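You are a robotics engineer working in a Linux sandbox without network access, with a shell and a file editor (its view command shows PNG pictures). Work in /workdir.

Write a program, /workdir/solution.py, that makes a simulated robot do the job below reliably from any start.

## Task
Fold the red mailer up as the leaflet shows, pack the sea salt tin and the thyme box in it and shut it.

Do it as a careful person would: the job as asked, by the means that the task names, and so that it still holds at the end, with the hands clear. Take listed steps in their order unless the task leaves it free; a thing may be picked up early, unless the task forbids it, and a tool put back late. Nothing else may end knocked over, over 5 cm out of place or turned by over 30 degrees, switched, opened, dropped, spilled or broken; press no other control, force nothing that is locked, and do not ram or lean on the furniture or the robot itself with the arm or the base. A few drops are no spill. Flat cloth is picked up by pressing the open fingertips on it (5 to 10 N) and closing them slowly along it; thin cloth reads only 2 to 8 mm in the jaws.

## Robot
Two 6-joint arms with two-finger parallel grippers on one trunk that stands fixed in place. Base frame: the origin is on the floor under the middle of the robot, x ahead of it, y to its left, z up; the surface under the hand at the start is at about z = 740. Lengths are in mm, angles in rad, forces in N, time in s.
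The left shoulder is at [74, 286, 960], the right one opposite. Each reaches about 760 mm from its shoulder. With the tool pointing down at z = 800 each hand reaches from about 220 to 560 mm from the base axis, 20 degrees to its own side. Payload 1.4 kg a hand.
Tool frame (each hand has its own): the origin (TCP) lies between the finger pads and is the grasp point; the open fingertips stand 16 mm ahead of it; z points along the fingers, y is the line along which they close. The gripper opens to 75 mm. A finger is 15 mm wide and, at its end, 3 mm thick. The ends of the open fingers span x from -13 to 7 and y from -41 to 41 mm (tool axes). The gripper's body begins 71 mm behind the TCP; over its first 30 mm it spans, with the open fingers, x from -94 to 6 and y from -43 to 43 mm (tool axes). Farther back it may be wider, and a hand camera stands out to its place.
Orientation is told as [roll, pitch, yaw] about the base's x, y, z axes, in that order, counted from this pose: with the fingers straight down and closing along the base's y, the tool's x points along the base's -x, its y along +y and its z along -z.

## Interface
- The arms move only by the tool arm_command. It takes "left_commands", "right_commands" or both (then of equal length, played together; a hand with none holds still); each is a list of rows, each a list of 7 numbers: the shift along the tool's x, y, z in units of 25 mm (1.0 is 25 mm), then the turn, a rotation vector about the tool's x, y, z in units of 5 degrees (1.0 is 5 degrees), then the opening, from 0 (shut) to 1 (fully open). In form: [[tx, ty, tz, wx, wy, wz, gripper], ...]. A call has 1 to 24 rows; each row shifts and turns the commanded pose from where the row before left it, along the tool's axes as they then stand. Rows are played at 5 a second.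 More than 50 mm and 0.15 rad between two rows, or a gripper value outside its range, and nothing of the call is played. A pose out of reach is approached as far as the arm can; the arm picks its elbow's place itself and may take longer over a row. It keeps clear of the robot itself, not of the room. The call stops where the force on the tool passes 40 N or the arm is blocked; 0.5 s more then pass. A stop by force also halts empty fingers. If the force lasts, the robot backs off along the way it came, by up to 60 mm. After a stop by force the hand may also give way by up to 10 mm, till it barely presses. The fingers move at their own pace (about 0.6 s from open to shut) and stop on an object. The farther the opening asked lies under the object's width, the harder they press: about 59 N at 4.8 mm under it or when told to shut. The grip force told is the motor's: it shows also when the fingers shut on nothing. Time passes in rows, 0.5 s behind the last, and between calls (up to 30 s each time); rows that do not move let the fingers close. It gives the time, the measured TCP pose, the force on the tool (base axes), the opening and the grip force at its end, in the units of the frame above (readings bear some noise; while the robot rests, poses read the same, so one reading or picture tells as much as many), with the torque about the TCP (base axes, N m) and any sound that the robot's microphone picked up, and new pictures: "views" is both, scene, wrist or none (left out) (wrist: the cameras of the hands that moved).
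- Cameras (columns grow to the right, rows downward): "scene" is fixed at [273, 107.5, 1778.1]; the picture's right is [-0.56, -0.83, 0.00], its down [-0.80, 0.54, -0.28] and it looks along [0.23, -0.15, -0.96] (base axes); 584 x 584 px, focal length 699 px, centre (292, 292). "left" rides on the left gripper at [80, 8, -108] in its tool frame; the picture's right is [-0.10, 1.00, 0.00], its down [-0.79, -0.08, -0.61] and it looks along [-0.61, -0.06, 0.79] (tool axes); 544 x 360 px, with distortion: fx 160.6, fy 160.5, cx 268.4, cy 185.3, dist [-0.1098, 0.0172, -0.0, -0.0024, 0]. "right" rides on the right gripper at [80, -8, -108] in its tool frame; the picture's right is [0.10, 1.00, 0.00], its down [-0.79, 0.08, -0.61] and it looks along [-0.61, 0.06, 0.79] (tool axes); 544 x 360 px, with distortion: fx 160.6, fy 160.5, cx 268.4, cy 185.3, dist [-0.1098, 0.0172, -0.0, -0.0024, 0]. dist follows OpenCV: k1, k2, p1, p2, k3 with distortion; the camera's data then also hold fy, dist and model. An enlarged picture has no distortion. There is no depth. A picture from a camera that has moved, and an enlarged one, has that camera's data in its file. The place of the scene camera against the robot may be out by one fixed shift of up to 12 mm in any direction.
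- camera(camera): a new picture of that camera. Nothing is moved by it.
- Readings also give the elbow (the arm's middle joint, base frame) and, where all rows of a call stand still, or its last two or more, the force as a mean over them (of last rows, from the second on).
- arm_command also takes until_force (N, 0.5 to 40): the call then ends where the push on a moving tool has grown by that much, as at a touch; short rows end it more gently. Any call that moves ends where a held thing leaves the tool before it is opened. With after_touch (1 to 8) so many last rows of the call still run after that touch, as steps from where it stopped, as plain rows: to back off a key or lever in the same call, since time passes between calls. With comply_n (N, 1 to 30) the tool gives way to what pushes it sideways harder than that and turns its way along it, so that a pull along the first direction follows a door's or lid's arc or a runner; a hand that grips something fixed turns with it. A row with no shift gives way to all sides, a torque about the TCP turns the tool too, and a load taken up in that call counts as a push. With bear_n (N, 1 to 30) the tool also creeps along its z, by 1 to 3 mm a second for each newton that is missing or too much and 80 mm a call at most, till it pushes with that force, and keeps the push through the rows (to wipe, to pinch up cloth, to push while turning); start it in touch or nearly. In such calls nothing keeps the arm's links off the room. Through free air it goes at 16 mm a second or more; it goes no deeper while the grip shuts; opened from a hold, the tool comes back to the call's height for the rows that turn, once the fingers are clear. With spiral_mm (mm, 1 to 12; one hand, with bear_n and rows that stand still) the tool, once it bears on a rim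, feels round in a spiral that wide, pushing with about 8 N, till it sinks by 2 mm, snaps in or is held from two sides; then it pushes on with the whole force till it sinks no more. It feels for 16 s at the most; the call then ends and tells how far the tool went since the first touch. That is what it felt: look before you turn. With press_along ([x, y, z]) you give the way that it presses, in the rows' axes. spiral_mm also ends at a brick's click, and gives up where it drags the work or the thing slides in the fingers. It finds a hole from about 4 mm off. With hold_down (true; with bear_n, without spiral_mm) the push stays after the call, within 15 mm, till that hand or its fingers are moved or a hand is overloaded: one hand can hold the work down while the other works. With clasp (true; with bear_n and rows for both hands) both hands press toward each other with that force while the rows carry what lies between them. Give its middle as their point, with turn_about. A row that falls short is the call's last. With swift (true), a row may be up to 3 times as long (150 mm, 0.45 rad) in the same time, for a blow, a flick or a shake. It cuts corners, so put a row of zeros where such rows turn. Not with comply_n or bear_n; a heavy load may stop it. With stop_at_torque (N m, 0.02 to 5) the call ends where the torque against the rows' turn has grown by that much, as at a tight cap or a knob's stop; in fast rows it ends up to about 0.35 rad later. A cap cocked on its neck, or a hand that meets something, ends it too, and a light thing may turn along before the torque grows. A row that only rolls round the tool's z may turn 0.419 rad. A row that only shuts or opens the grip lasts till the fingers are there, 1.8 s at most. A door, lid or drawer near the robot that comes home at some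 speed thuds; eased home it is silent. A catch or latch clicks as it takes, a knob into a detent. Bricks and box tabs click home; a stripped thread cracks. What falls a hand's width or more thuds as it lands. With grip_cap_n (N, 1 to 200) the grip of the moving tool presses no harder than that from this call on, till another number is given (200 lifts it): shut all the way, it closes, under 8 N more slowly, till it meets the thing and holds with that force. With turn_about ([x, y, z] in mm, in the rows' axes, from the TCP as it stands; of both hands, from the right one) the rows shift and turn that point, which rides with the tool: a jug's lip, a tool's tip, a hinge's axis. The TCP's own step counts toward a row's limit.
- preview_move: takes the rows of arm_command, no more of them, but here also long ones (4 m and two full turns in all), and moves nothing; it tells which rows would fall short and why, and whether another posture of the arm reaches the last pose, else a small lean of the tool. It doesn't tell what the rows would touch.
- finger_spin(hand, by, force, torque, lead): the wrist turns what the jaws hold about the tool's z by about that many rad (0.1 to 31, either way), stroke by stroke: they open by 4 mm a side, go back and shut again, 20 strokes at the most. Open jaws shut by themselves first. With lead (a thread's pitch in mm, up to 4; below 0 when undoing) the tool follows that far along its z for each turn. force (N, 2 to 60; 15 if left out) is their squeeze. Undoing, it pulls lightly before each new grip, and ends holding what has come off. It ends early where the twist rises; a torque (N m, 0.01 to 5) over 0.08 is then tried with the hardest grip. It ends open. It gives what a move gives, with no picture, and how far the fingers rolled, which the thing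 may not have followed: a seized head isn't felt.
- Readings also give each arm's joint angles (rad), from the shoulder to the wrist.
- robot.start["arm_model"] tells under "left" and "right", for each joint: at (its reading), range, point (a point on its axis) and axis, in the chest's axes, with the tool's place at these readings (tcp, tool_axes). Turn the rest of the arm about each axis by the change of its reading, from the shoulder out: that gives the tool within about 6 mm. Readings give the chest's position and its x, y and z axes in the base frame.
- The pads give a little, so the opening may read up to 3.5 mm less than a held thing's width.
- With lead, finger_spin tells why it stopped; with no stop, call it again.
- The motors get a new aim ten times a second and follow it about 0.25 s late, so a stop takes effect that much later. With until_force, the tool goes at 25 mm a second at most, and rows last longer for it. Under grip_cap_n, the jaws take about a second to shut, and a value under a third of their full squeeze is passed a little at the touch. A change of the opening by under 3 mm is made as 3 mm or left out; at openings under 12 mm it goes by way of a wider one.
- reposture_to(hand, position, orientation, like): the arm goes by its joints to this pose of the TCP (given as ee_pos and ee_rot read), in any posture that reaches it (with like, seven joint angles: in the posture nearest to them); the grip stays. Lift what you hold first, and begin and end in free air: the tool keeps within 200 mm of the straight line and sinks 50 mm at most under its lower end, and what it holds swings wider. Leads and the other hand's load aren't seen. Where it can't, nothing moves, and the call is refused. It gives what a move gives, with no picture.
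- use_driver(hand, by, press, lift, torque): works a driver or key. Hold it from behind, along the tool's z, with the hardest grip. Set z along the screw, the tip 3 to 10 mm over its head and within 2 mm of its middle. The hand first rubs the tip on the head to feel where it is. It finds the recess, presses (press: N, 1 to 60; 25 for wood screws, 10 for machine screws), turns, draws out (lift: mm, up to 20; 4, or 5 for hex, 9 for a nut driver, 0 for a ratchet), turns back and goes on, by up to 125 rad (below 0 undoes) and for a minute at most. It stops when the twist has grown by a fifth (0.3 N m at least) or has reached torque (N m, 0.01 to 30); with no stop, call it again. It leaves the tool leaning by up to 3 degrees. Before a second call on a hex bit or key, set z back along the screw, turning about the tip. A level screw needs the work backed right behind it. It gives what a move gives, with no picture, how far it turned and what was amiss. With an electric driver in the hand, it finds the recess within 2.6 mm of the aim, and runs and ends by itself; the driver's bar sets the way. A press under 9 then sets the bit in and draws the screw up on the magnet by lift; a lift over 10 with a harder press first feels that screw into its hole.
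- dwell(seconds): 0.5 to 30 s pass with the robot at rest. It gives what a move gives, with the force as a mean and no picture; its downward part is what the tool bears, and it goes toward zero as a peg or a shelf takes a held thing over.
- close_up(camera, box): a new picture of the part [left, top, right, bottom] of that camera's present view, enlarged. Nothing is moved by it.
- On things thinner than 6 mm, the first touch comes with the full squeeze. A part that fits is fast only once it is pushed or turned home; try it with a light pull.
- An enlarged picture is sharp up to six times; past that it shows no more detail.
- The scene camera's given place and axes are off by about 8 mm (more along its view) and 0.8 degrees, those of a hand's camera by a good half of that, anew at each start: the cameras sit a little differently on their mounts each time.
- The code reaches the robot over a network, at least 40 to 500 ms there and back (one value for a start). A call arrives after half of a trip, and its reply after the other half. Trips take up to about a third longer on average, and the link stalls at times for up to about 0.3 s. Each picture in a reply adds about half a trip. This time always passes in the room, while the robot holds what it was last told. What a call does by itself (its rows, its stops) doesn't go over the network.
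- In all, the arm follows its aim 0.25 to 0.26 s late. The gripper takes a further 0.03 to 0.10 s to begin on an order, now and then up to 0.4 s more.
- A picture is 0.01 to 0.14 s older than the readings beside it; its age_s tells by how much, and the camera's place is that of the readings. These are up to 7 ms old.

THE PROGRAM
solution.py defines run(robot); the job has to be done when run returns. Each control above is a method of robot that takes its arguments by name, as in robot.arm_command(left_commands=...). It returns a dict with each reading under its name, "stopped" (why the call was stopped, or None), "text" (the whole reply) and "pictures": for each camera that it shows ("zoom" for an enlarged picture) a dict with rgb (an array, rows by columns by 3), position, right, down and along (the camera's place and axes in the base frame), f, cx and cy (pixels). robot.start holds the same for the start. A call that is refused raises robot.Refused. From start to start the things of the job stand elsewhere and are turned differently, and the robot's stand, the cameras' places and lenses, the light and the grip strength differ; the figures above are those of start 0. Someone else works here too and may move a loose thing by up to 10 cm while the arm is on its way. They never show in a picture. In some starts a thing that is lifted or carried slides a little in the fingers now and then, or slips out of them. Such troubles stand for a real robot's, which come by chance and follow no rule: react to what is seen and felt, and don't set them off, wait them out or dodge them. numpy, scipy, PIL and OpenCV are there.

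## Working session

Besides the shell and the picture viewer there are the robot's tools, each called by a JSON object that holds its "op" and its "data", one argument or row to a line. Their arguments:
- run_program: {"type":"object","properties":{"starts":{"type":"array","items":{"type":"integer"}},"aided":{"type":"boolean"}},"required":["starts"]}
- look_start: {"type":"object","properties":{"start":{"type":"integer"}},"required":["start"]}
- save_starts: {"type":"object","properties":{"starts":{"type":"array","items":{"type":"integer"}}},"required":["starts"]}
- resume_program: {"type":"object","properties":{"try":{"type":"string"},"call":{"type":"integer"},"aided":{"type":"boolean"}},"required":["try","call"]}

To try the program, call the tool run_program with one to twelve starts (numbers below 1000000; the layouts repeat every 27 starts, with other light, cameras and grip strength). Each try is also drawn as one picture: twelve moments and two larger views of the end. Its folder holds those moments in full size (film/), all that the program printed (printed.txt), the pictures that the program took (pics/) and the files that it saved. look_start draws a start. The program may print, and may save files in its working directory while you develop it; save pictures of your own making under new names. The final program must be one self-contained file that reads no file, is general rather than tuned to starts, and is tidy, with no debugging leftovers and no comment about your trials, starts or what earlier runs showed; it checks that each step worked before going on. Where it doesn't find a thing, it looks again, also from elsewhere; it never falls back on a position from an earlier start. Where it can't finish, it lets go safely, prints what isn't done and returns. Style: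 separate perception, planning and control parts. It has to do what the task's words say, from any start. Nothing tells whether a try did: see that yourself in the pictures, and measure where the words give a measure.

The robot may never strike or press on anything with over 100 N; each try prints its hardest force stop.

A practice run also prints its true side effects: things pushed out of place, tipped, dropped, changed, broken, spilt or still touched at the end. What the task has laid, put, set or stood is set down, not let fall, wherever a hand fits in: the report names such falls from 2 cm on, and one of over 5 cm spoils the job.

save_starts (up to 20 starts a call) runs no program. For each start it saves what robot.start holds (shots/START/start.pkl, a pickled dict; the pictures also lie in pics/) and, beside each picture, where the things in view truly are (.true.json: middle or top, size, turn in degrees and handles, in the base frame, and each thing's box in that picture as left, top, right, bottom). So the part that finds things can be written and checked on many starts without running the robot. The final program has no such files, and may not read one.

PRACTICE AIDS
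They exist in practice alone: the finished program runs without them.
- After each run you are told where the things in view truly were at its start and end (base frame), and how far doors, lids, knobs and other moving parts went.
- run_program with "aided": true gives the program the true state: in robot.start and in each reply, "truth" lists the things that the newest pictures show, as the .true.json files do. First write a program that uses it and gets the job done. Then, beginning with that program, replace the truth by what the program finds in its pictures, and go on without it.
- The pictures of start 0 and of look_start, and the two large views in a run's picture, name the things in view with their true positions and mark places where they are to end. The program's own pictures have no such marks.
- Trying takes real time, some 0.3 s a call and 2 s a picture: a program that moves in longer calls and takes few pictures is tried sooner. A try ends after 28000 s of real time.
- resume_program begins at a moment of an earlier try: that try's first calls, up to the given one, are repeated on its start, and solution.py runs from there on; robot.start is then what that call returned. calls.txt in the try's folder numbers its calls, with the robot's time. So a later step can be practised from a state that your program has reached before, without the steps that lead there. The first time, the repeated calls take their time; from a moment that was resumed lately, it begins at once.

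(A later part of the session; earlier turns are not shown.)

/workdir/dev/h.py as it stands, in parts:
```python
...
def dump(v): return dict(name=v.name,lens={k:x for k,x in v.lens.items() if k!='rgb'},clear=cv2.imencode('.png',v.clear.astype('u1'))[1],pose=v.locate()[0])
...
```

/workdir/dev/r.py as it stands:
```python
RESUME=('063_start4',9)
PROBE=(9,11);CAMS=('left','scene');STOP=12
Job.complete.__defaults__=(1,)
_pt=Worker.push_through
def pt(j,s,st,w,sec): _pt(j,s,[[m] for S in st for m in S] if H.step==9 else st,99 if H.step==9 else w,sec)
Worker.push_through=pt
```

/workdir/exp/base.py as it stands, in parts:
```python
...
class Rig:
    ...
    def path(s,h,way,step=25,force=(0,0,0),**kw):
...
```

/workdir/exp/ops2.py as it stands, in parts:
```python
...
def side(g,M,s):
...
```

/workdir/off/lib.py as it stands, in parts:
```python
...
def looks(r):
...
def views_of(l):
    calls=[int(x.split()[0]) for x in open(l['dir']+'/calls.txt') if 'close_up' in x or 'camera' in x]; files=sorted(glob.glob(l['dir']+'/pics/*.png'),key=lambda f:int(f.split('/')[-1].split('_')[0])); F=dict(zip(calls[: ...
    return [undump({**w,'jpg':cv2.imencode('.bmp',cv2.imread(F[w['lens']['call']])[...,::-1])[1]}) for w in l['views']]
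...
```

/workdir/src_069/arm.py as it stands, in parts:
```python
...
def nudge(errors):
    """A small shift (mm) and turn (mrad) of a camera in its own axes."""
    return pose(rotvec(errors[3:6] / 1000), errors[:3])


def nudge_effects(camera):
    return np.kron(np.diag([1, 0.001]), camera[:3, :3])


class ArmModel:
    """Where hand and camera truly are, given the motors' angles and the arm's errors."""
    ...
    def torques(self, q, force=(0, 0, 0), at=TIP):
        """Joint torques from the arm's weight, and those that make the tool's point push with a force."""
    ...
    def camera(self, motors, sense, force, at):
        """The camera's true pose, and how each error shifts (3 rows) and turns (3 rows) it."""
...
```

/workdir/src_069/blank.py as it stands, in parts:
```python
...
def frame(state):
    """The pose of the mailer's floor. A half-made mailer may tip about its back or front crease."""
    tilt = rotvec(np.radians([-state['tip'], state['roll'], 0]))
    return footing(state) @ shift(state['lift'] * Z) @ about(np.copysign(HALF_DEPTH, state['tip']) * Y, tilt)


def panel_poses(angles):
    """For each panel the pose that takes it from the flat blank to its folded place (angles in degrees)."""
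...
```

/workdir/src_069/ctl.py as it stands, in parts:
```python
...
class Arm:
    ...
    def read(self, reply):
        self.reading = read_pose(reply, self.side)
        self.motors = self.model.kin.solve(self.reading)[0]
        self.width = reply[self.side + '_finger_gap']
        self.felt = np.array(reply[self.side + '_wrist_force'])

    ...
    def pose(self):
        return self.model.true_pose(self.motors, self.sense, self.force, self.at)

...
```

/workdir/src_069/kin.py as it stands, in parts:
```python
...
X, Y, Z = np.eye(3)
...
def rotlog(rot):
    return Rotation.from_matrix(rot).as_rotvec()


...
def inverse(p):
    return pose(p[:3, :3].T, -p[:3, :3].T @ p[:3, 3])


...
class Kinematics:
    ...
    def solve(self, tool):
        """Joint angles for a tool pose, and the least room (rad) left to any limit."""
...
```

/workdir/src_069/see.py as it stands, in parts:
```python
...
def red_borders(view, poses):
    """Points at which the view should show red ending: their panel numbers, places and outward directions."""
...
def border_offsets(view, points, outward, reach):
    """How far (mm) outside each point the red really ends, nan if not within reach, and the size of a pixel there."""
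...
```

View /workdir/pics/m.png

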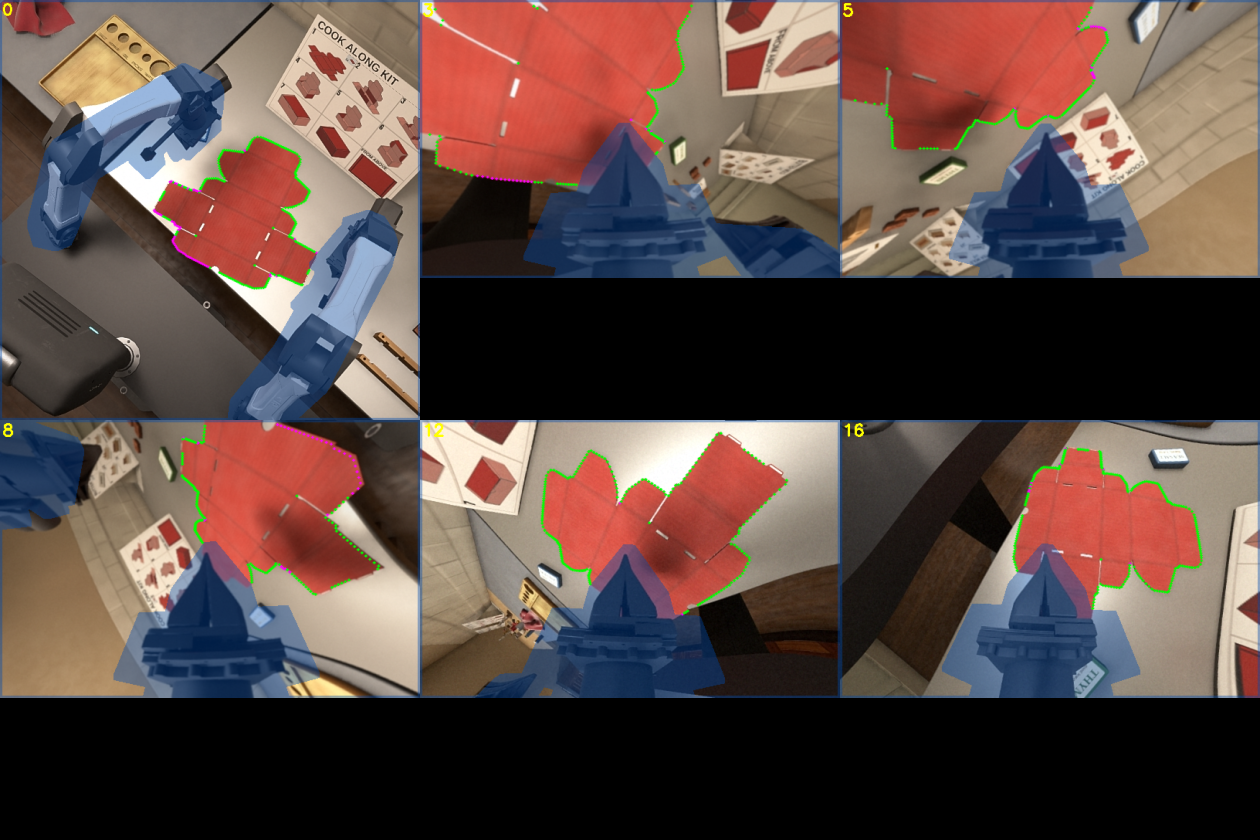

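```bash
cd /workdir && cat > off/cal1.py <<'E'
"free camera pose for every calibration view -> /tmp/cal.pkl"
exec(open('/workdir/off/lib.py').read())
import multiprocessing as mp
def free(v,st,start):
    poses=frame(st)@np.array(list(panel_poses(st).values())); best=None
    for d in [np.zeros(6)]+[s*np.eye(6)[k]*60 for k in(3,4) for s in(1,-1)]:
        v.pose=start@nudge(d)
        for reach in(20,14,10,6,4,3,2,2,2):
            _,P,o=red_borders(v,poses)
            if len(P)<30: return None
            off,g=border_offsets(v,P,o,reach); n=np.hypot(.3+reach/6,g/2); w=np.nan_to_num(1/(1+(off/n/2)**2)**2)/n**2
            J=np.c_[-np.hstack([o,np.cross(P-v.pose[:3,3],o)])@nudge_effects(v.pose),g]
            A=J.T@(J*w[:,None])+np.diag([.01]*3+[.001]*3+[4]); v.pose=v.pose@nudge(np.linalg.solve(A,J.T@(w*np.nan_to_num(off))))
        q=(abs(off)<2*n).mean()
        if best is None or q>best[0]: best=(q,v.pose,np.linalg.inv(A)[:6,:6])
        if q>.85: break
    return best
def one(d):
    L=[l for l in looks(os.path.basename(d)) if 'cal' in l]; st=L[-1]['cal']; out=[]
    for l in L:
        for w,v in zip(l['views'],views_of(l)):
            if v.name!='scene' and (r:=free(v,st,w['pose'])) and r[0]>.8: out.append((v.name,w['args'],*r))
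    return d,out
R=dict(mp.Pool(2).map(one,sorted(glob.glob('/workdir/runs/06[59]*'))))
pickle.dump(R,open('/tmp/cal.pkl','wb')); print([len(r) for r in R.values()])
E
python3 off/cal1.py
cat > off/cal2.py <<'E'
exec(open('/workdir/off/lib.py').read())
R=pickle.load(open('/tmp/cal.pkl','rb')); D=[]
for d,rows in R.items():
    st=pickle.load(open(d+'/start.pkl','rb')); S=pickle.load(open(d+'/state_1.pkl','rb'))
    for side,s in(('left',-1),('right',1)):
        m=ArmModel(side,st); m.errors[:]=S['arms'][s][1]; V=[]
        for n,args,q,P,C in rows:
            if n!=side: continue
            cam,eff=m.camera(*args); E=inverse(cam)@P; r=np.r_[E[:3,3],1000*rotlog(E[:3,:3])]; J=np.linalg.inv(nudge_effects(cam))@eff
            V.append(dict(y=r+J@m.errors,J=J,C=C,q=args[0],sense=args[1],load=m.torques(args[0])[0]))
        D.append((d.split('start')[1]+side[0],V))
def fit(V,extra=None,es=(),em=None,spread=None,jit=(.4,1.2),mean=None):
    A=np.vstack([np.hstack([v['J']]+([v['J'][:,:6]*f for f in extra(v)] if extra else [])) for v in V]); y=np.concatenate([v['y'] for v in V])
    from scipy.linalg import block_diag
    N=block_diag(*[2*v['C']+np.diag([jit[0]**2]*3+[jit[1]**2]*3) for v in V]); sp=np.r_[ArmModel.SPREAD if spread is None else spread,es]; mu=np.r_[ArmModel.MEAN if mean is None else mean,np.zeros(len(es)) if em is None else em]
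    K=A*sp**2@A.T+N; r=y-A@mu; a=np.linalg.solve(K,r); x=mu+sp**2*(A.T@a)
    return x,(y-A@x).reshape(-1,6),.5*(r@a+np.linalg.slogdet(K)[1])
if __name__=='__main__':
  for n,V in D:
    x,r,ll=fit(V); print(n,len(V),'rms %.1f %.1f'%(r[:,:3].std(),r[:,3:].std()),'off',x[:6].round().astype(int),'sag',x[7:12].round(0),'play',x[12:18].round(0))
E
python3 off/cal2.py
```

```text
[20, 20, 20, 20, 20, 20, 20, 20, 54, 20, 20, 15, 20, 18, 20, 20]
1l 10 rms 1.3 3.5 off [ 1 -9 -7 43 -2 -6] sag [ 1.  2.  4.  0. -0.] play [-4. -2. -1. -2. -2. -1.]
1r 10 rms 2.6 5.3 off [  3 -22   8  15   7 -84] sag [ 2.  2.  8. -0.  0.] play [-3. -2. -0. -1. -2. -2.]
14l 10 rms 1.0 4.0 off [  6  -7  -9  23  32 -58] sag [2. 1. 9. 2. 0.] play [-3. -2. -1. -1. -2. -1.]
14r 10 rms 0.5 1.8 off [  2 -13  -4  18  10  35] sag [1. 1. 6. 4. 0.] play [-3. -2. -1. -1. -1. -1.]
16l 10 rms 1.2 3.5 off [ 10 -13  -4 -59  26  13] sag [1. 1. 5. 1. 0.] play [-3. -2. -1. -2. -3. -3.]
16r 10 rms 1.1 3.8 off [-11  -9  -2   3 -36 -37] sag [1. 1. 6. 1. 0.] play [-3. -2. -1. -2. -2. -3.]
2l 10 rms 1.5 4.7 off [-7 -8 -1 54 21 43] sag [1. 2. 8. 5. 0.] play [-4. -2. -0. -2. -1. -2.]
2r 10 rms 2.0 7.0 off [  6 -21   5  -2   5 -23] sag [ 1.  2.  5. -5.  0.] play [-3. -1. -1. -1. -2. -1.]
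21l 10 rms 1.0 3.3 off [ 13 -13  14 -49 -30  31] sag [ 2. -0.  8.  6.  0.] play [-3. -2.  1. -4. -4. -5.]
21r 10 rms 1.2 4.4 off [-11  -8   5  73  12 -50] sag [1. 1. 9. 7. 0.] play [-3. -3.  2. -3. -3. -4.]
22l 10 rms 1.2 5.0 off [ -6 -22  11 -26 -28  16] sag [ 2.  1. 11.  1.  0.] play [-3. -2.  0. -1. -3. -3.]
22r 10 rms 1.0 3.3 off [  0 -14  -4   2   7 -27] sag [1. 1. 7. 1. 0.] play [-3. -2. -0. -2. -2. -2.]
3l 10 rms 1.1 5.5 off [ 28 -14   0 -58  41  34] sag [ 2.  1. 12.  5. -0.] play [-3. -2.  1. -3. -4. -6.]
3r 10 rms 1.6 5.9 off [-21 -21  36   8 -13   8] sag [ 2. -1.  9.  2. -0.] play [-3. -3.  2. -4. -4. -5.]
4l 10 rms 2.4 9.6 off [  3 -24  11   2  -6 -34] sag [ 2. -1. 14. -4. -0.] play [-4. -2.  1. -4. -6. -8.]
4r 10 rms 2.0 5.3 off [-3 -2 21 31  7 30] sag [ 0. -0. 11. 11.  0.] play [-4. -2.  2. -3. -3. -6.]
10l 25 rms 1.6 3.8 off [  9 -15 -13 -79 -44  35] sag [2. 1. 9. 4. 0.] play [-2. -2. -1. -1. -4. -2.]
10r 29 rms 1.6 2.2 off [-23 -17  -1  12  -3 -60] sag [ 1.  1.  8. 10.  0.] play [-3. -2. -0. -2. -2. -2.]
11l 10 rms 1.0 3.8 off [ 11 -13   6 -45  19  -1] sag [2. 1. 8. 1. 0.] play [-3. -2. -1. -1. -2. -2.]
11r 10 rms 0.9 3.6 off [-17 -17   4  11 -23 -77] sag [ 2.  1.  7. -2.  0.] play [-4. -2. -0. -1. -2. -1.]
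12l 10 rms 0.7 2.5 off [-1 -9 -5 47 -3 40] sag [1. 2. 7. 5. 0.] play [-3. -2. -1. -2. -2. -2.]
12r 10 rms 1.2 5.0 off [  4 -22  18  29  10  -1] sag [ 2.  0.  7. -5.  0.] play [-4. -2. -0. -1. -2. -2.]
13l 10 rms 2.7 8.1 off [ -2 -15  15  61   8 -10] sag [  1.   2.   5. -10.  -0.] play [-4. -3. -1. -1. -2. -2.]
13r 5 rms 1.3 3.6 off [ 4 -8 -9 49 10 -9] sag [ 2.  2.  7. -2.  0.] play [-3. -3. -0. -1. -3. -2.]
15l 10 rms 1.9 3.5 off [ -9 -25   0  12  28 -31] sag [ 2.  3.  9.  5. -0.] play [-3. -2. -0. -1. -2. -3.]
15r 10 rms 1.3 3.9 off [ 13 -36   1 -61  15  78] sag [ 2.  2.  7. -1. -0.] play [-3. -2. -1. -1. -2. -2.]
33l 9 rms 1.8 4.6 off [ -1 -31   9 -24  -3  28] sag [ 2.  2.  6. -0. -0.] play [-3. -2. -1. -1. -1. -1.]
33r 9 rms 1.9 7.4 off [  5 -21  10  -9  21  -6] sag [ 2.  2.  7. -8. -0.] play [-4. -2. -1. -1. -4. -2.]
7l 10 rms 0.7 3.0 off [ -6 -12   2 -25   9  19] sag [ 2.  1. 10.  5.  0.] play [-3. -2.  0. -2. -2. -3.]
7r 10 rms 0.9 3.9 off [ 12 -18  -2 -17  16 -25] sag [1. 2. 6. 5. 0.] play [-3. -2. -1. -2. -3. -2.]
8l 10 rms 1.8 5.9 off [ 11 -26  12 -79  16  -1] sag [ 2.  2. 13.  3.  0.] play [-3. -2. -0. -1. -3. -4.]
8r 10 rms 1.9 7.2 off [-10 -26  17 -16   1 -20] sag [ 2.  1.  8. -5. -0.] play [-3. -2.  1. -2. -2. -3.]
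```

```bash
cd /workdir && cat > off/cal3.py <<'E'
__name__='x'; exec(open('/workdir/off/cal2.py').read())
def ev(name,**k):
    best=None
    for jit in((.3,.7),(.6,1.5),(1,3),(1.5,5)):
        F=[fit(V,jit=jit,**k) for n,V in D]; ll=sum(f[2] for f in F)
        if best is None or ll<best[0]: best=ll,jit,F
    ll,jit,F=best; r=np.vstack([f[1] for f in F]); X=np.array([f[0] for f in F])
    print(name,'ll %.0f'%ll,jit,'rms',r.std(0).round(1),'mean',X[:,27:].mean(0).round(0),'sd',X[:,27:].std(0).round(0)); return X
if len(sys.argv)<2:
  ev('base')
  sp=np.array(ArmModel.SPREAD,float); s2=sp.copy(); s2[6:12]*=3; ev('sag*3',spread=s2); s2=sp.copy(); s2[12:18]*=4; ev('play*4',spread=s2)
  for t in(.02,.1,.3): ev('tanh%s'%t,extra=lambda v:[np.tanh(v['load']/t)],es=[10]*6)
  ev('gain',extra=lambda v:[v['q']],es=[15]*6)
  for k in(1,2,3): ev('sin%d'%k,extra=lambda v:[np.sin(k*v['q']),np.cos(k*v['q'])],es=[12]*12)
E
python3 off/cal3.py; python3 - <<'E'
__name__='x'; exec(open('/workdir/off/cal2.py').read())
for v in D[0][1]: print(v['q'],v['load'],v['sense'].round(0))
E
```

```text
base ll 4047 (1, 3) rms [1.2 1.3 1.4 5.4 4.3 4.1] mean [] sd []
sag*3 ll 4105 (1, 3) rms [1.2 1.3 1.4 5.1 4.3 4.1] mean [] sd []
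play*4 ll 4073 (1, 3) rms [1.2 1.3 1.4 4.9 4.2 3.8] mean [] sd []
tanh0.02 ll 4102 (1, 3) rms [1.2 1.3 1.4 5.  4.1 3.9] mean [ 0. -1. -0.  2. -2.  0.] sd [0. 1. 1. 1. 2. 2.]
tanh0.1 ll 4065 (1, 3) rms [1.2 1.3 1.4 5.  4.1 4. ] mean [ 0. -1.  0.  2. -2.  1.] sd [0. 1. 1. 2. 3. 5.]
tanh0.3 ll 4057 (1, 3) rms [1.2 1.3 1.4 5.1 4.2 4.1] mean [ 0. -1.  0.  3. -2.  1.] sd [0. 1. 1. 2. 3. 3.]
gain ll 4205 (1, 3) rms [1.1 1.2 1.3 4.8 4.5 3.7] mean [ 2.  4. -3. -4.  2. -1.] sd [2. 5. 4. 3. 4. 1.]
sin1 ll 4198 (1, 3) rms [1.2 1.2 1.2 4.7 4.4 3.5] mean [ 2.  1. -3. -4. -4. -2. -0. -6.  5.  4. -2.  2.] sd [2. 3. 5. 3. 4. 1. 3. 4. 5. 5. 5. 3.]
sin2 ll 4356 (1, 3) rms [1.3 1.2 1.3 4.6 4.4 3.4] mean [ 0. -3.  3. -1. -2. -3. -2. -6. -1.  4.  2.  2.] sd [2. 3. 3. 2. 3. 1. 2. 3. 3. 4. 3. 1.]
sin3 ll 4465 (1, 3) rms [1.2 1.2 1.3 4.6 4.  3.5] mean [ 2. -3. -0.  1.  1.  1. -1. -2. -1.  1.  2.  1.] sd [2. 2. 3. 3. 2. 2. 1. 3. 2. 3. 3. 1.]
[-0.57  0.41  1.45  1.46  1.28 -0.59] [-0.    8.21  4.84 -0.23  0.18 -0.01] [-1.  1. -1.  1. -1. -1.]
[ 0.81  0.55  1.82  0.38  1.7  -1.4 ] [ 0.    9.41  4.99  0.7  -0.1   0.01] [ 1.  1. -1. -1.  1. -1.]
[ 0.55  0.55  1.57  1.22  1.24 -1.32] [ 0.    8.98  4.6  -0.23  0.19 -0.01] [-1.  1. -1.  1. -1. -1.]
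[0.86 0.85 1.13 0.98 2.25 0.27] [ 0.   11.65  5.34  0.34 -0.4   0.01] [ 1.  1. -1.  1.  1.  1.]
[0.78 0.84 1.22 1.06 2.06 1.74] [ 0.   11.29  5.04  0.13 -0.29 -0.  ] [-1. -1.  1. -1. -1.  1.]
[0.12 0.83 1.71 1.03 0.76 1.25] [ 0.    9.47  3.29 -0.51  0.45  0.01] [-1.  1. -1.  1. -1. -1.]
[ 0.31 -0.01  2.61 -0.19  1.19  1.15] [ 0.    4.6   4.71  1.11  0.2  -0.02] [ 1. -1.  1. -1.  1. -1.]
[ 0.46  0.67  2.08 -0.51  1.15  1.35] [ 0.    9.48  4.24  1.27  0.18 -0.02] [ 1.  1. -1. -1. -1.  1.]
[-0.02  0.54  1.55  1.04  1.14 -0.01] [ 0.    9.31  4.96  0.08  0.28 -0.01] [-1.  1. -1.  1.  1. -1.]
[-0.57  0.41  1.45  1.45  1.28 -0.59] [-0.    8.22  4.86 -0.21  0.17 -0.01] [-1.  1. -1.  1.  1. -1.]
```

```bash
cd /workdir && cat > off/cal4.py <<'E'
import sys; sys.argv.append('x'); exec(open('/workdir/off/cal3.py').read())
np.set_printoptions(precision=0)
for n,V in D:
    if n in('4l','13l','2r'):
        x,r,ll=fit(V,jit=(1,3)); print(n)
        for v,e in zip(V,r): print('  ',e.round().astype(int),'sd',np.sqrt(np.diag(v['C'])).round().astype(int),'joint',np.linalg.solve(v['J'][:,:6],e).round().astype(int),(v['load'][3:]*100).round().astype(int),v['sense'].round().astype(int))
E
python3 off/cal4.py
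```

```text
2r
   [-2 -1  2 -4 10  7] sd [1 1 1 2 1 2] joint [ -2   8   0  -3 -11  -4] [-22  18  -1] [-1  1 -1  1 -1 -1]
   [  2   1  -1   7 -10  -5] sd [1 1 1 5 4 2] joint [  3  -8  17 -20   8   4] [ 69 -10   1] [ 1  1 -1 -1  1 -1]
   [  4   0   1  13 -16  -8] sd [1 1 1 3 4 2] joint [  6 -21  33 -30  14  15] [-24  19  -1] [-1  1 -1  1 -1 -1]
   [ 1  1 -1  4 -4 -3] sd [1 1 1 4 4 2] joint [  3   4 -10  14   5   8] [ 33 -41   2] [ 1  1 -1  1  1  1]
   [-1 -1 -1 -7 -1  0] sd [0 0 0 2 1 1] joint [ 4 -4  7  1  7  5] [ 14 -29   0] [-1 -1  1 -1 -1  1]
   [-2  0  2  1  6 -2] sd [1 0 0 2 2 1] joint [ -1   0   9 -12  -2  -3] [-52  45   0] [-1  1 -1  1 -1 -1]
   [ 2  0  1 -1 -2 -2] sd [1 1 1 3 3 2] joint [ 4  1 -7  7  5  2] [112  20  -2] [ 1 -1  1 -1  1 -1]
   [  2   0   1   6 -12  -4] sd [ 2  1  1  6 11  2] joint [  1   2 -17  29   0  -1] [127  18  -2] [ 1  1 -1 -1 -1  1]
   [ 2  1 -1  1 -6 -1] sd [1 1 1 2 2 1] joint [ 3 -3 -3  6  6  7] [ 6 28 -1] [-1  1 -1  1  1 -1]
   [-3 -2  2 -6  9  9] sd [1 1 1 2 1 2] joint [ -7   6   5  -5 -12  -7] [-22  17  -1] [-1  1 -1  1  1 -1]
4l
   [ 0  1 -4 -4 -3 -4] sd [1 2 1 3 2 2] joint [ -9  -3 -10  16  -5  -8] [-22  18  -1] [-1  1 -1  1 -1 -1]
   [-4  1  2 16  9  2] sd [1 1 0 3 3 1] joint [  8   0  20 -26  19  10] [ 70 -10   1] [ 1  1 -1 -1  1 -1]
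   [ 0  1  1 21 12 11] sd [1 1 1 3 3 1] joint [  9  -7  16 -27  21  12] [-22  18  -1] [-1  1 -1  1 -1 -1]
   [-1 -1  0  3 -1  5] sd [1 1 1 2 3 2] joint [ 1  4 -2  3  2  0] [ 34 -41   2] [ 1  1 -1  1  1  1]
   [  3   0  -2  -9 -11   8] sd [0 0 0 2 1 1] joint [ 7 -7  7  0  9 -7] [ 12 -29   0] [-1 -1  1 -1 -1  1]
   [ 2 -3  1 -8 -1 -5] sd [1 1 0 2 2 1] joint [  6 -14  22 -24   4  17] [-50  45   0] [-1  1 -1  1 -1 -1]
   [-1 -2  1  3  0  7] sd [1 1 0 3 1 4] joint [10  8 -7  1  6  0] [110  21  -2] [ 1 -1  1 -1  1 -1]
   [-1 -2 -1 -8 -1 26] sd [ 2  2  1  9  7 13] joint [  9 -11  -6  27  20 -19] [128  18  -2] [ 1  1 -1 -1 -1  1]
   [ -3   0   1 -15   3  -9] sd [1 1 1 3 2 1] joint [  2  -8   5 -14  -5  18] [11 28 -1] [-1  1 -1  1  1 -1]
   [  1   1  -4  -9   2 -10] sd [1 2 1 3 2 2] joint [-13   0 -16  15  -7  -3] [-20  17  -1] [-1  1 -1  1  1 -1]
13l
   [  5  -3   3  -5 -18 -14] sd [1 1 1 2 2 2] joint [-11  13   6  -5 -18 -14] [-21  18  -1] [-1  1 -1  1 -1 -1]
   [-1  2  0 10  7  4] sd [0 0 0 2 1 1] joint [  4  -5  12 -14  12   4] [ 70 -10   1] [ 1  1 -1 -1  1 -1]
   [ 0  0 -1  7 10  6] sd [0 1 1 2 1 1] joint [  0  -6   9 -14   9   4] [-23  19  -1] [-1  1 -1  1 -1 -1]
   [ 1  0 -2 -3  4  6] sd [1 1 0 3 2 2] joint [ 3 -9 11 -2  7  1] [ 35 -41   2] [ 1  1 -1  1  1  1]
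   [ 0 -1 -2 -8  6  3] sd [1 0 0 2 2 1] joint [ 5  4 -9 17  7 11] [ 12 -29   0] [-1 -1  1 -1 -1  1]
   [ 0  1  2  1 -2  9] sd [0 0 0 1 1 1] joint [ -1   9  -5   3   1 -14] [-51  45   1] [-1  1 -1  1 -1 -1]
   [-1  1  2  4  1 -3] sd [1 0 1 1 2 1] joint [ -3  15 -10  -3  -6  -1] [110  20  -2] [ 1 -1  1 -1  1 -1]
   [-2 -1  0 -1  9  2] sd [1 1 0 3 4 2] joint [ 4 -2 -6 15  7  3] [127  18  -2] [ 1  1 -1 -1 -1  1]
   [-1 -3  2 -8 -2 -9] sd [1 1 1 2 1 1] joint [  1  -7  20 -22  -8  10] [10 28 -1] [-1  1 -1  1  1 -1]
   [  6  -4   2  -6 -16 -16] sd [1 1 1 2 2 2] joint [-17  13   6  -4 -16 -18] [-21  17  -1] [-1  1 -1  1  1 -1]
```

```bash
cd /workdir; ls; wc -l src/*.py; cat mk.sh res.sh
```

```text
dev
dry.sh
ed.py
exp
lg.py
marks.sh
mk.sh
mont.py
off
pics
pl.py
pl.sh
res.sh
runs
shots
solution.py
src
src_065
src_069
src_old
start0
  111 src/arm.py
  100 src/blank.py
  152 src/ctl.py
   59 src/eyes.py
  609 src/job.py
  139 src/kin.py
  484 src/plan.py
  285 src/see.py
  110 src/see2.py
 2049 total
#!/bin/bash
cd /workdir; cat src/{kin,blank,arm,see,see2,plan,ctl,eyes,job}.py "$@" > solution.py; python3 -c "exec(open('/workdir/solution.py').read())"
#!/bin/bash
# res.sh run step [python]  -> builds and prints the call to resume at
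cd /workdir; echo -e "RESUME=('$1',$2)\n$3" > dev/r.py; ./mk.sh dev/h.py dev/r.py; python3 -c "import pickle;print(pickle.load(open('runs/$1/state_$2.pkl','rb'))['H'][0])"
```

```bash
cd /workdir; cat src/kin.py src/arm.py
```

```text
import collections
import contextlib
import functools
import itertools
import re

import cv2
import numpy as np
from scipy.spatial import ConvexHull
from scipy.spatial.transform import Rotation

# ---------------------------------------------------------------- geometry

X, Y, Z = np.eye(3)


def unit(v):
    v = np.asarray(v, float)
    return v / np.sqrt((v * v).sum(-1, keepdims=True) + 1e-18)


def sincos(degrees):
    return np.sin(np.radians(degrees)), np.cos(np.radians(degrees))


def rotvec(v):
    """Rotation matrix of a rotation vector."""
    x, y, z = v
    angle = np.sqrt(x * x + y * y + z * z)
    if angle < 1e-12:
        return np.eye(3)
    k = np.array([[0, -z, y], [z, 0, -x], [-y, x, 0]]) / angle
    return np.eye(3) + np.sin(angle) * k + (1 - np.cos(angle)) * k @ k


def rotlog(rot):
    return Rotation.from_matrix(rot).as_rotvec()


def turn(axis, degrees):
    return rotvec(unit(axis) * np.radians(degrees))


def pose(rot=None, pos=(0, 0, 0)):
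    out = np.eye(4)
    if rot is not None:
        out[:3, :3] = rot
    out[:3, 3] = pos
    return out


def shift(vector):
    return pose(None, vector)


def inverse(p):
    return pose(p[:3, :3].T, -p[:3, :3].T @ p[:3, 3])


def apply(p, points):
    return np.asarray(points, float) @ p[:3, :3].T + p[:3, 3]


def about(point, rot):
    """The pose that turns space by rot about a point."""
    point = np.asarray(point, float)
    return pose(rot, point - rot @ point)


def corners(low, high):
    return np.array(list(itertools.product(*zip(low, high))), float)


TOOL_DOWN = np.diag([-1.0, 1.0, -1.0])


def read_pose(reply, side):
    rot = Rotation.from_euler('xyz', reply[side + '_ee_rot']).as_matrix() @ TOOL_DOWN
    return pose(rot, reply[side + '_ee_pos'])


class Kinematics:
    """Forward and closed-form inverse kinematics of one arm."""

    USED = [0, 1, 3, 4, 5, 6]

    def __init__(self, model, chest):
        self.at = np.array(model['at'])[self.USED]
        self.range = np.array(model['range'])[self.USED]
        self.points = np.array(model['point'])[self.USED] + chest
        self.axes = np.array(model['axis'])[self.USED]
        self.tool = pose(Rotation.from_matrix(np.array(model['tool_axes']).T).as_matrix(),
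                         np.array(model['tcp']) + chest)
        upright = np.array([0, 0, 0, 0, np.pi / 2, 0])
        self.tool, self.points, self.axes = self.chain(upright)
        self.at = upright
        base, shoulder, elbow, pitch, yaw, roll = self.points
        self.base = np.array([base[0], base[1], shoulder[2]])
        self.offset = shoulder[0] - base[0]
        self.upper = np.linalg.norm(elbow - shoulder)
        self.fore = np.linalg.norm(pitch - elbow)
        self.crook = np.arctan2(pitch[0] - elbow[0], pitch[2] - elbow[2])
        self.link = yaw[2] - pitch[2]
        self.wrist = apply(inverse(self.tool), [roll[0], roll[1], yaw[2]])

    def chain(self, q):
        """Tool pose, and each joint's point and axis, at joint angles q."""
        total, points, axes = np.eye(4), [], []
        for point, axis, change in zip(self.points, self.axes, q - self.at):
            points.append(apply(total, point))
            axes.append(total[:3, :3] @ axis)
            total = total @ about(point, rotvec(unit(axis) * change))
        return total @ self.tool, np.array(points), np.array(axes)

    def forward(self, q):
        return self.chain(q)[0]

    def solve(self, tool):
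        """Joint angles for a tool pose, and the least room (rad) left to any limit."""
        wrist = apply(tool, self.wrist) - self.base
        heading = np.arctan2(wrist[1], wrist[0])
        radial = np.array([np.cos(heading), np.sin(heading), 0])
        across = np.array([-radial[1], radial[0], 0])
        along = tool[:3, 2]
        pitch = np.arctan2(along @ radial, along[2]) % (2 * np.pi)
        out = np.hypot(wrist[0], wrist[1]) - self.offset - self.link * np.sin(pitch)
        up = wrist[2] - self.link * np.cos(pitch)
        cosine = (out ** 2 + up ** 2 - self.upper ** 2 - self.fore ** 2) / (2 * self.upper * self.fore)
        bend = np.arccos(np.clip(cosine, -1, 1))
        q = np.zeros(6)
        q[0] = heading * np.sign(self.axes[0][2])
        q[1] = np.arctan2(out, up) - np.arctan2(self.fore * np.sin(bend), self.upper + self.fore * np.cos(bend))
        q[2] = bend - self.crook
        q[3] = pitch - q[1] - q[2]
        q[4] = np.pi / 2 - np.arcsin(np.clip(along @ across, -1, 1)) * np.sign(self.axes[4][0])
        rest = self.forward(q)[:3, :3].T @ tool[:3, :3]
        q[5] = np.arctan2(rest[1, 0], rest[0, 0]) * np.sign(self.axes[5][2])
        room = min((q - self.range[:, 0]).min(), (self.range[:, 1] - q).min(), bend if cosine < 1 else 1 - cosine)
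        return q, room


# ---------------------------------------------------------------- model of an arm

TIP = np.array([0, 0, 16.0])
STROKE = 75.0
STIFFNESS = np.array([80, 80, 80, 10, 10, 10.0])            # N m per rad
FRICTION = np.array([0.6, 0.4, 0.48, 0.16, 0.16, 0.145])    # N m
FRICTION_SHARE = np.array([0.15, 0.176, 0.176, 0.06, 0.1, 0.1])
DROOP = np.array([0, 0.67, 0.2, 0, 0, 0])                   # mrad per N m of the arm's weight
STAND_EDGE, STAND_LEVEL, STAND_HALF = 159.0, 832.0, 38.0    # the beam that the arms stand on, with a margin
FINGER = np.array([(x, y, z) for z, back, thick in ((17, -6, 4), (-25, -50, 18), (-48, -92, 28), (-71, -92, 28))
                   for x in (back, 8) for y in (-1, thick)], float)
HAND = [corners((-94, -48, -101), (6, 48, -66)), corners((-80, -36, -200), (-8, 36, -101)),
        corners((0, -12, -138), (70, 12, -115)), corners((60, -26, -138), (104, 26, -96))]
BALL = unit(np.vstack([corners((-1, -1, -1), (1, 1, 1)), np.eye(3), -np.eye(3)]))


def camera_pose(picture):
    axes = np.transpose([picture['right'], picture['down'], picture['along']])
    return pose(Rotation.from_matrix(axes).as_matrix(), picture['position'])


def nudge(errors):
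    """A small shift (mm) and turn (mrad) of a camera in its own axes."""
    return pose(rotvec(errors[3:6] / 1000), errors[:3])


def nudge_effects(camera):
    return np.kron(np.diag([1, 0.001]), camera[:3, :3])


class ArmModel:
    """Where hand and camera truly are, given the motors' angles and the arm's errors."""

    OFFSET, SAG, PLAY, BASE, MOUNT = slice(0, 6), slice(6, 12), slice(12, 18), slice(18, 21), slice(21, 27)
    MEAN = [0] * 6 + [0, 1, 2, 5, 3, 0] + [-3.8, -2, -1, -1, -1.5, -1.3] + [0] * 9
    SPREAD = [25] * 6 + [0.01, 1, 1.5, 4, 4, 1] + [1] * 6 + [5] * 3 + [6] * 3 + [7] * 3

    def __init__(self, side, start):
        self.kin = Kinematics(start['arm_model'][side], np.array([0, 0, round(start['chest position'][2])]))
        self.errors = np.array(self.MEAN, float)
        self.mount = inverse(read_pose(start, side)) @ camera_pose(start['pictures'][side])

    def torques(self, q, force=(0, 0, 0), at=TIP):
        """Joint torques from the arm's weight, and those that make the tool's point push with a force."""
        tool, points, axes = self.kin.chain(q)
        masses = np.array([0, 1.4, 1.0, 0.45, 0.4, 0.7])
        centres = np.vstack([(points[:4] + points[1:5]) / 2, points[5], apply(tool, [-40, 0, -90])])
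        beyond = np.triu(np.tile(masses, (6, 1)))
        moments = (beyond @ centres - beyond.sum(1)[:, None] * points) / 1000
        weight = -9.81 * (moments[:, 1] * axes[:, 0] - moments[:, 0] * axes[:, 1])
        return weight, np.cross(axes, (apply(tool, at) - points) / 1000) @ np.asarray(force, float)

    def bend(self, load, sense, errors):
        return (errors[self.OFFSET] + errors[self.SAG] * load + errors[self.PLAY] * sense) / 1000

    def true_pose(self, motors, sense, force=(0, 0, 0), at=TIP):
        weight, push = self.torques(motors, force, at)
        q = motors + self.bend(weight - push, sense, self.errors)
        return shift(self.errors[self.BASE]) @ self.kin.forward(q)

    def camera(self, motors, sense, force, at):
        """The camera's true pose, and how each error shifts (3 rows) and turns (3 rows) it."""
        load = np.subtract(*self.torques(motors, force, at))
        tool, points, axes = self.kin.chain(motors + self.bend(load, sense, self.errors))
        camera = tool @ self.mount @ nudge(self.errors[self.MOUNT])
        joints = np.vstack([np.cross(axes, camera[:3, 3] - points).T, axes.T]) / 1000
        effects = np.hstack([joints, joints * load, joints * sense, np.eye(6, 3), nudge_effects(camera)])
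        return shift(self.errors[self.BASE]) @ camera, effects

    def solids(self, tool, gap):
        """Convex pieces that enclose hand and arm."""
        points = self.kin.chain(self.joints(tool)[0])[1] + self.errors[self.BASE]
        finger = FINGER + gap / 2 * Y
        return ([apply(tool, part) for part in (finger, finger * (1, -1, 1), *HAND)]
                + [np.vstack([a + 52 * BALL, b + 52 * BALL]) for a, b in zip(points[1:4], points[2:5])])

    def joints(self, tool):
        return self.kin.solve(shift(-self.errors[self.BASE]) @ tool)

    def nearest(self, tool, at):
        """Joint angles for a pose; where the wrist is at its limit, the hand turns a little about its point."""
        for _ in range(6):
            q = self.joints(tool)[0]
            excess = (q - q.clip(*(self.kin.range + (0.08, -0.08)).T))[3:]
            if np.abs(excess).max() < 0.005:
                break
            tool = about(apply(tool, at), rotvec(-0.8 * excess @ self.kin.chain(q)[2][3:])) @ tool
        return q

    def ease(self, tool):
        """The room (rad) that the joints have left at a pose, or less if it is too near the stand."""
        q, room = self.joints(tool)
        return min(room, 0.5 - (self.off_the_stand(q) - self.kin.forward(q))[0, 3] / 10)

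    def order(self, q, sense, force, at):
        """The motor angles to ask for, so that the links come to rest at q and push with the force."""
        weight, push = self.torques(q, force, at)
        friction = FRICTION + FRICTION_SHARE * np.abs(weight - push)
        motors = q - self.bend(weight - push, sense, self.errors) - DROOP * weight / 1000
        return (motors + (push + friction * sense) / STIFFNESS).clip(*(self.kin.range + (0.02, -0.02)).T)

    def off_the_stand(self, q):
        """The tool pose at q, moved ahead as far as wrist, hand and camera need to clear the robot's stand."""
        tool, points, _ = self.kin.chain(q)
        centres = np.vstack([points[3:5], apply(tool, [(-44, 0, -85), (86, 0, -122)])])
        radii = np.array([54, 64, 74, 32.0])
        height = np.maximum(0, np.abs(centres[:, 2] - STAND_LEVEL) - STAND_HALF)
        reach = np.sqrt(np.maximum(0, radii ** 2 - height ** 2)) - 3 * np.maximum(0, height - radii)
        return shift(X * max(0, (STAND_EDGE + reach - centres[:, 0]).max())) @ tool
```

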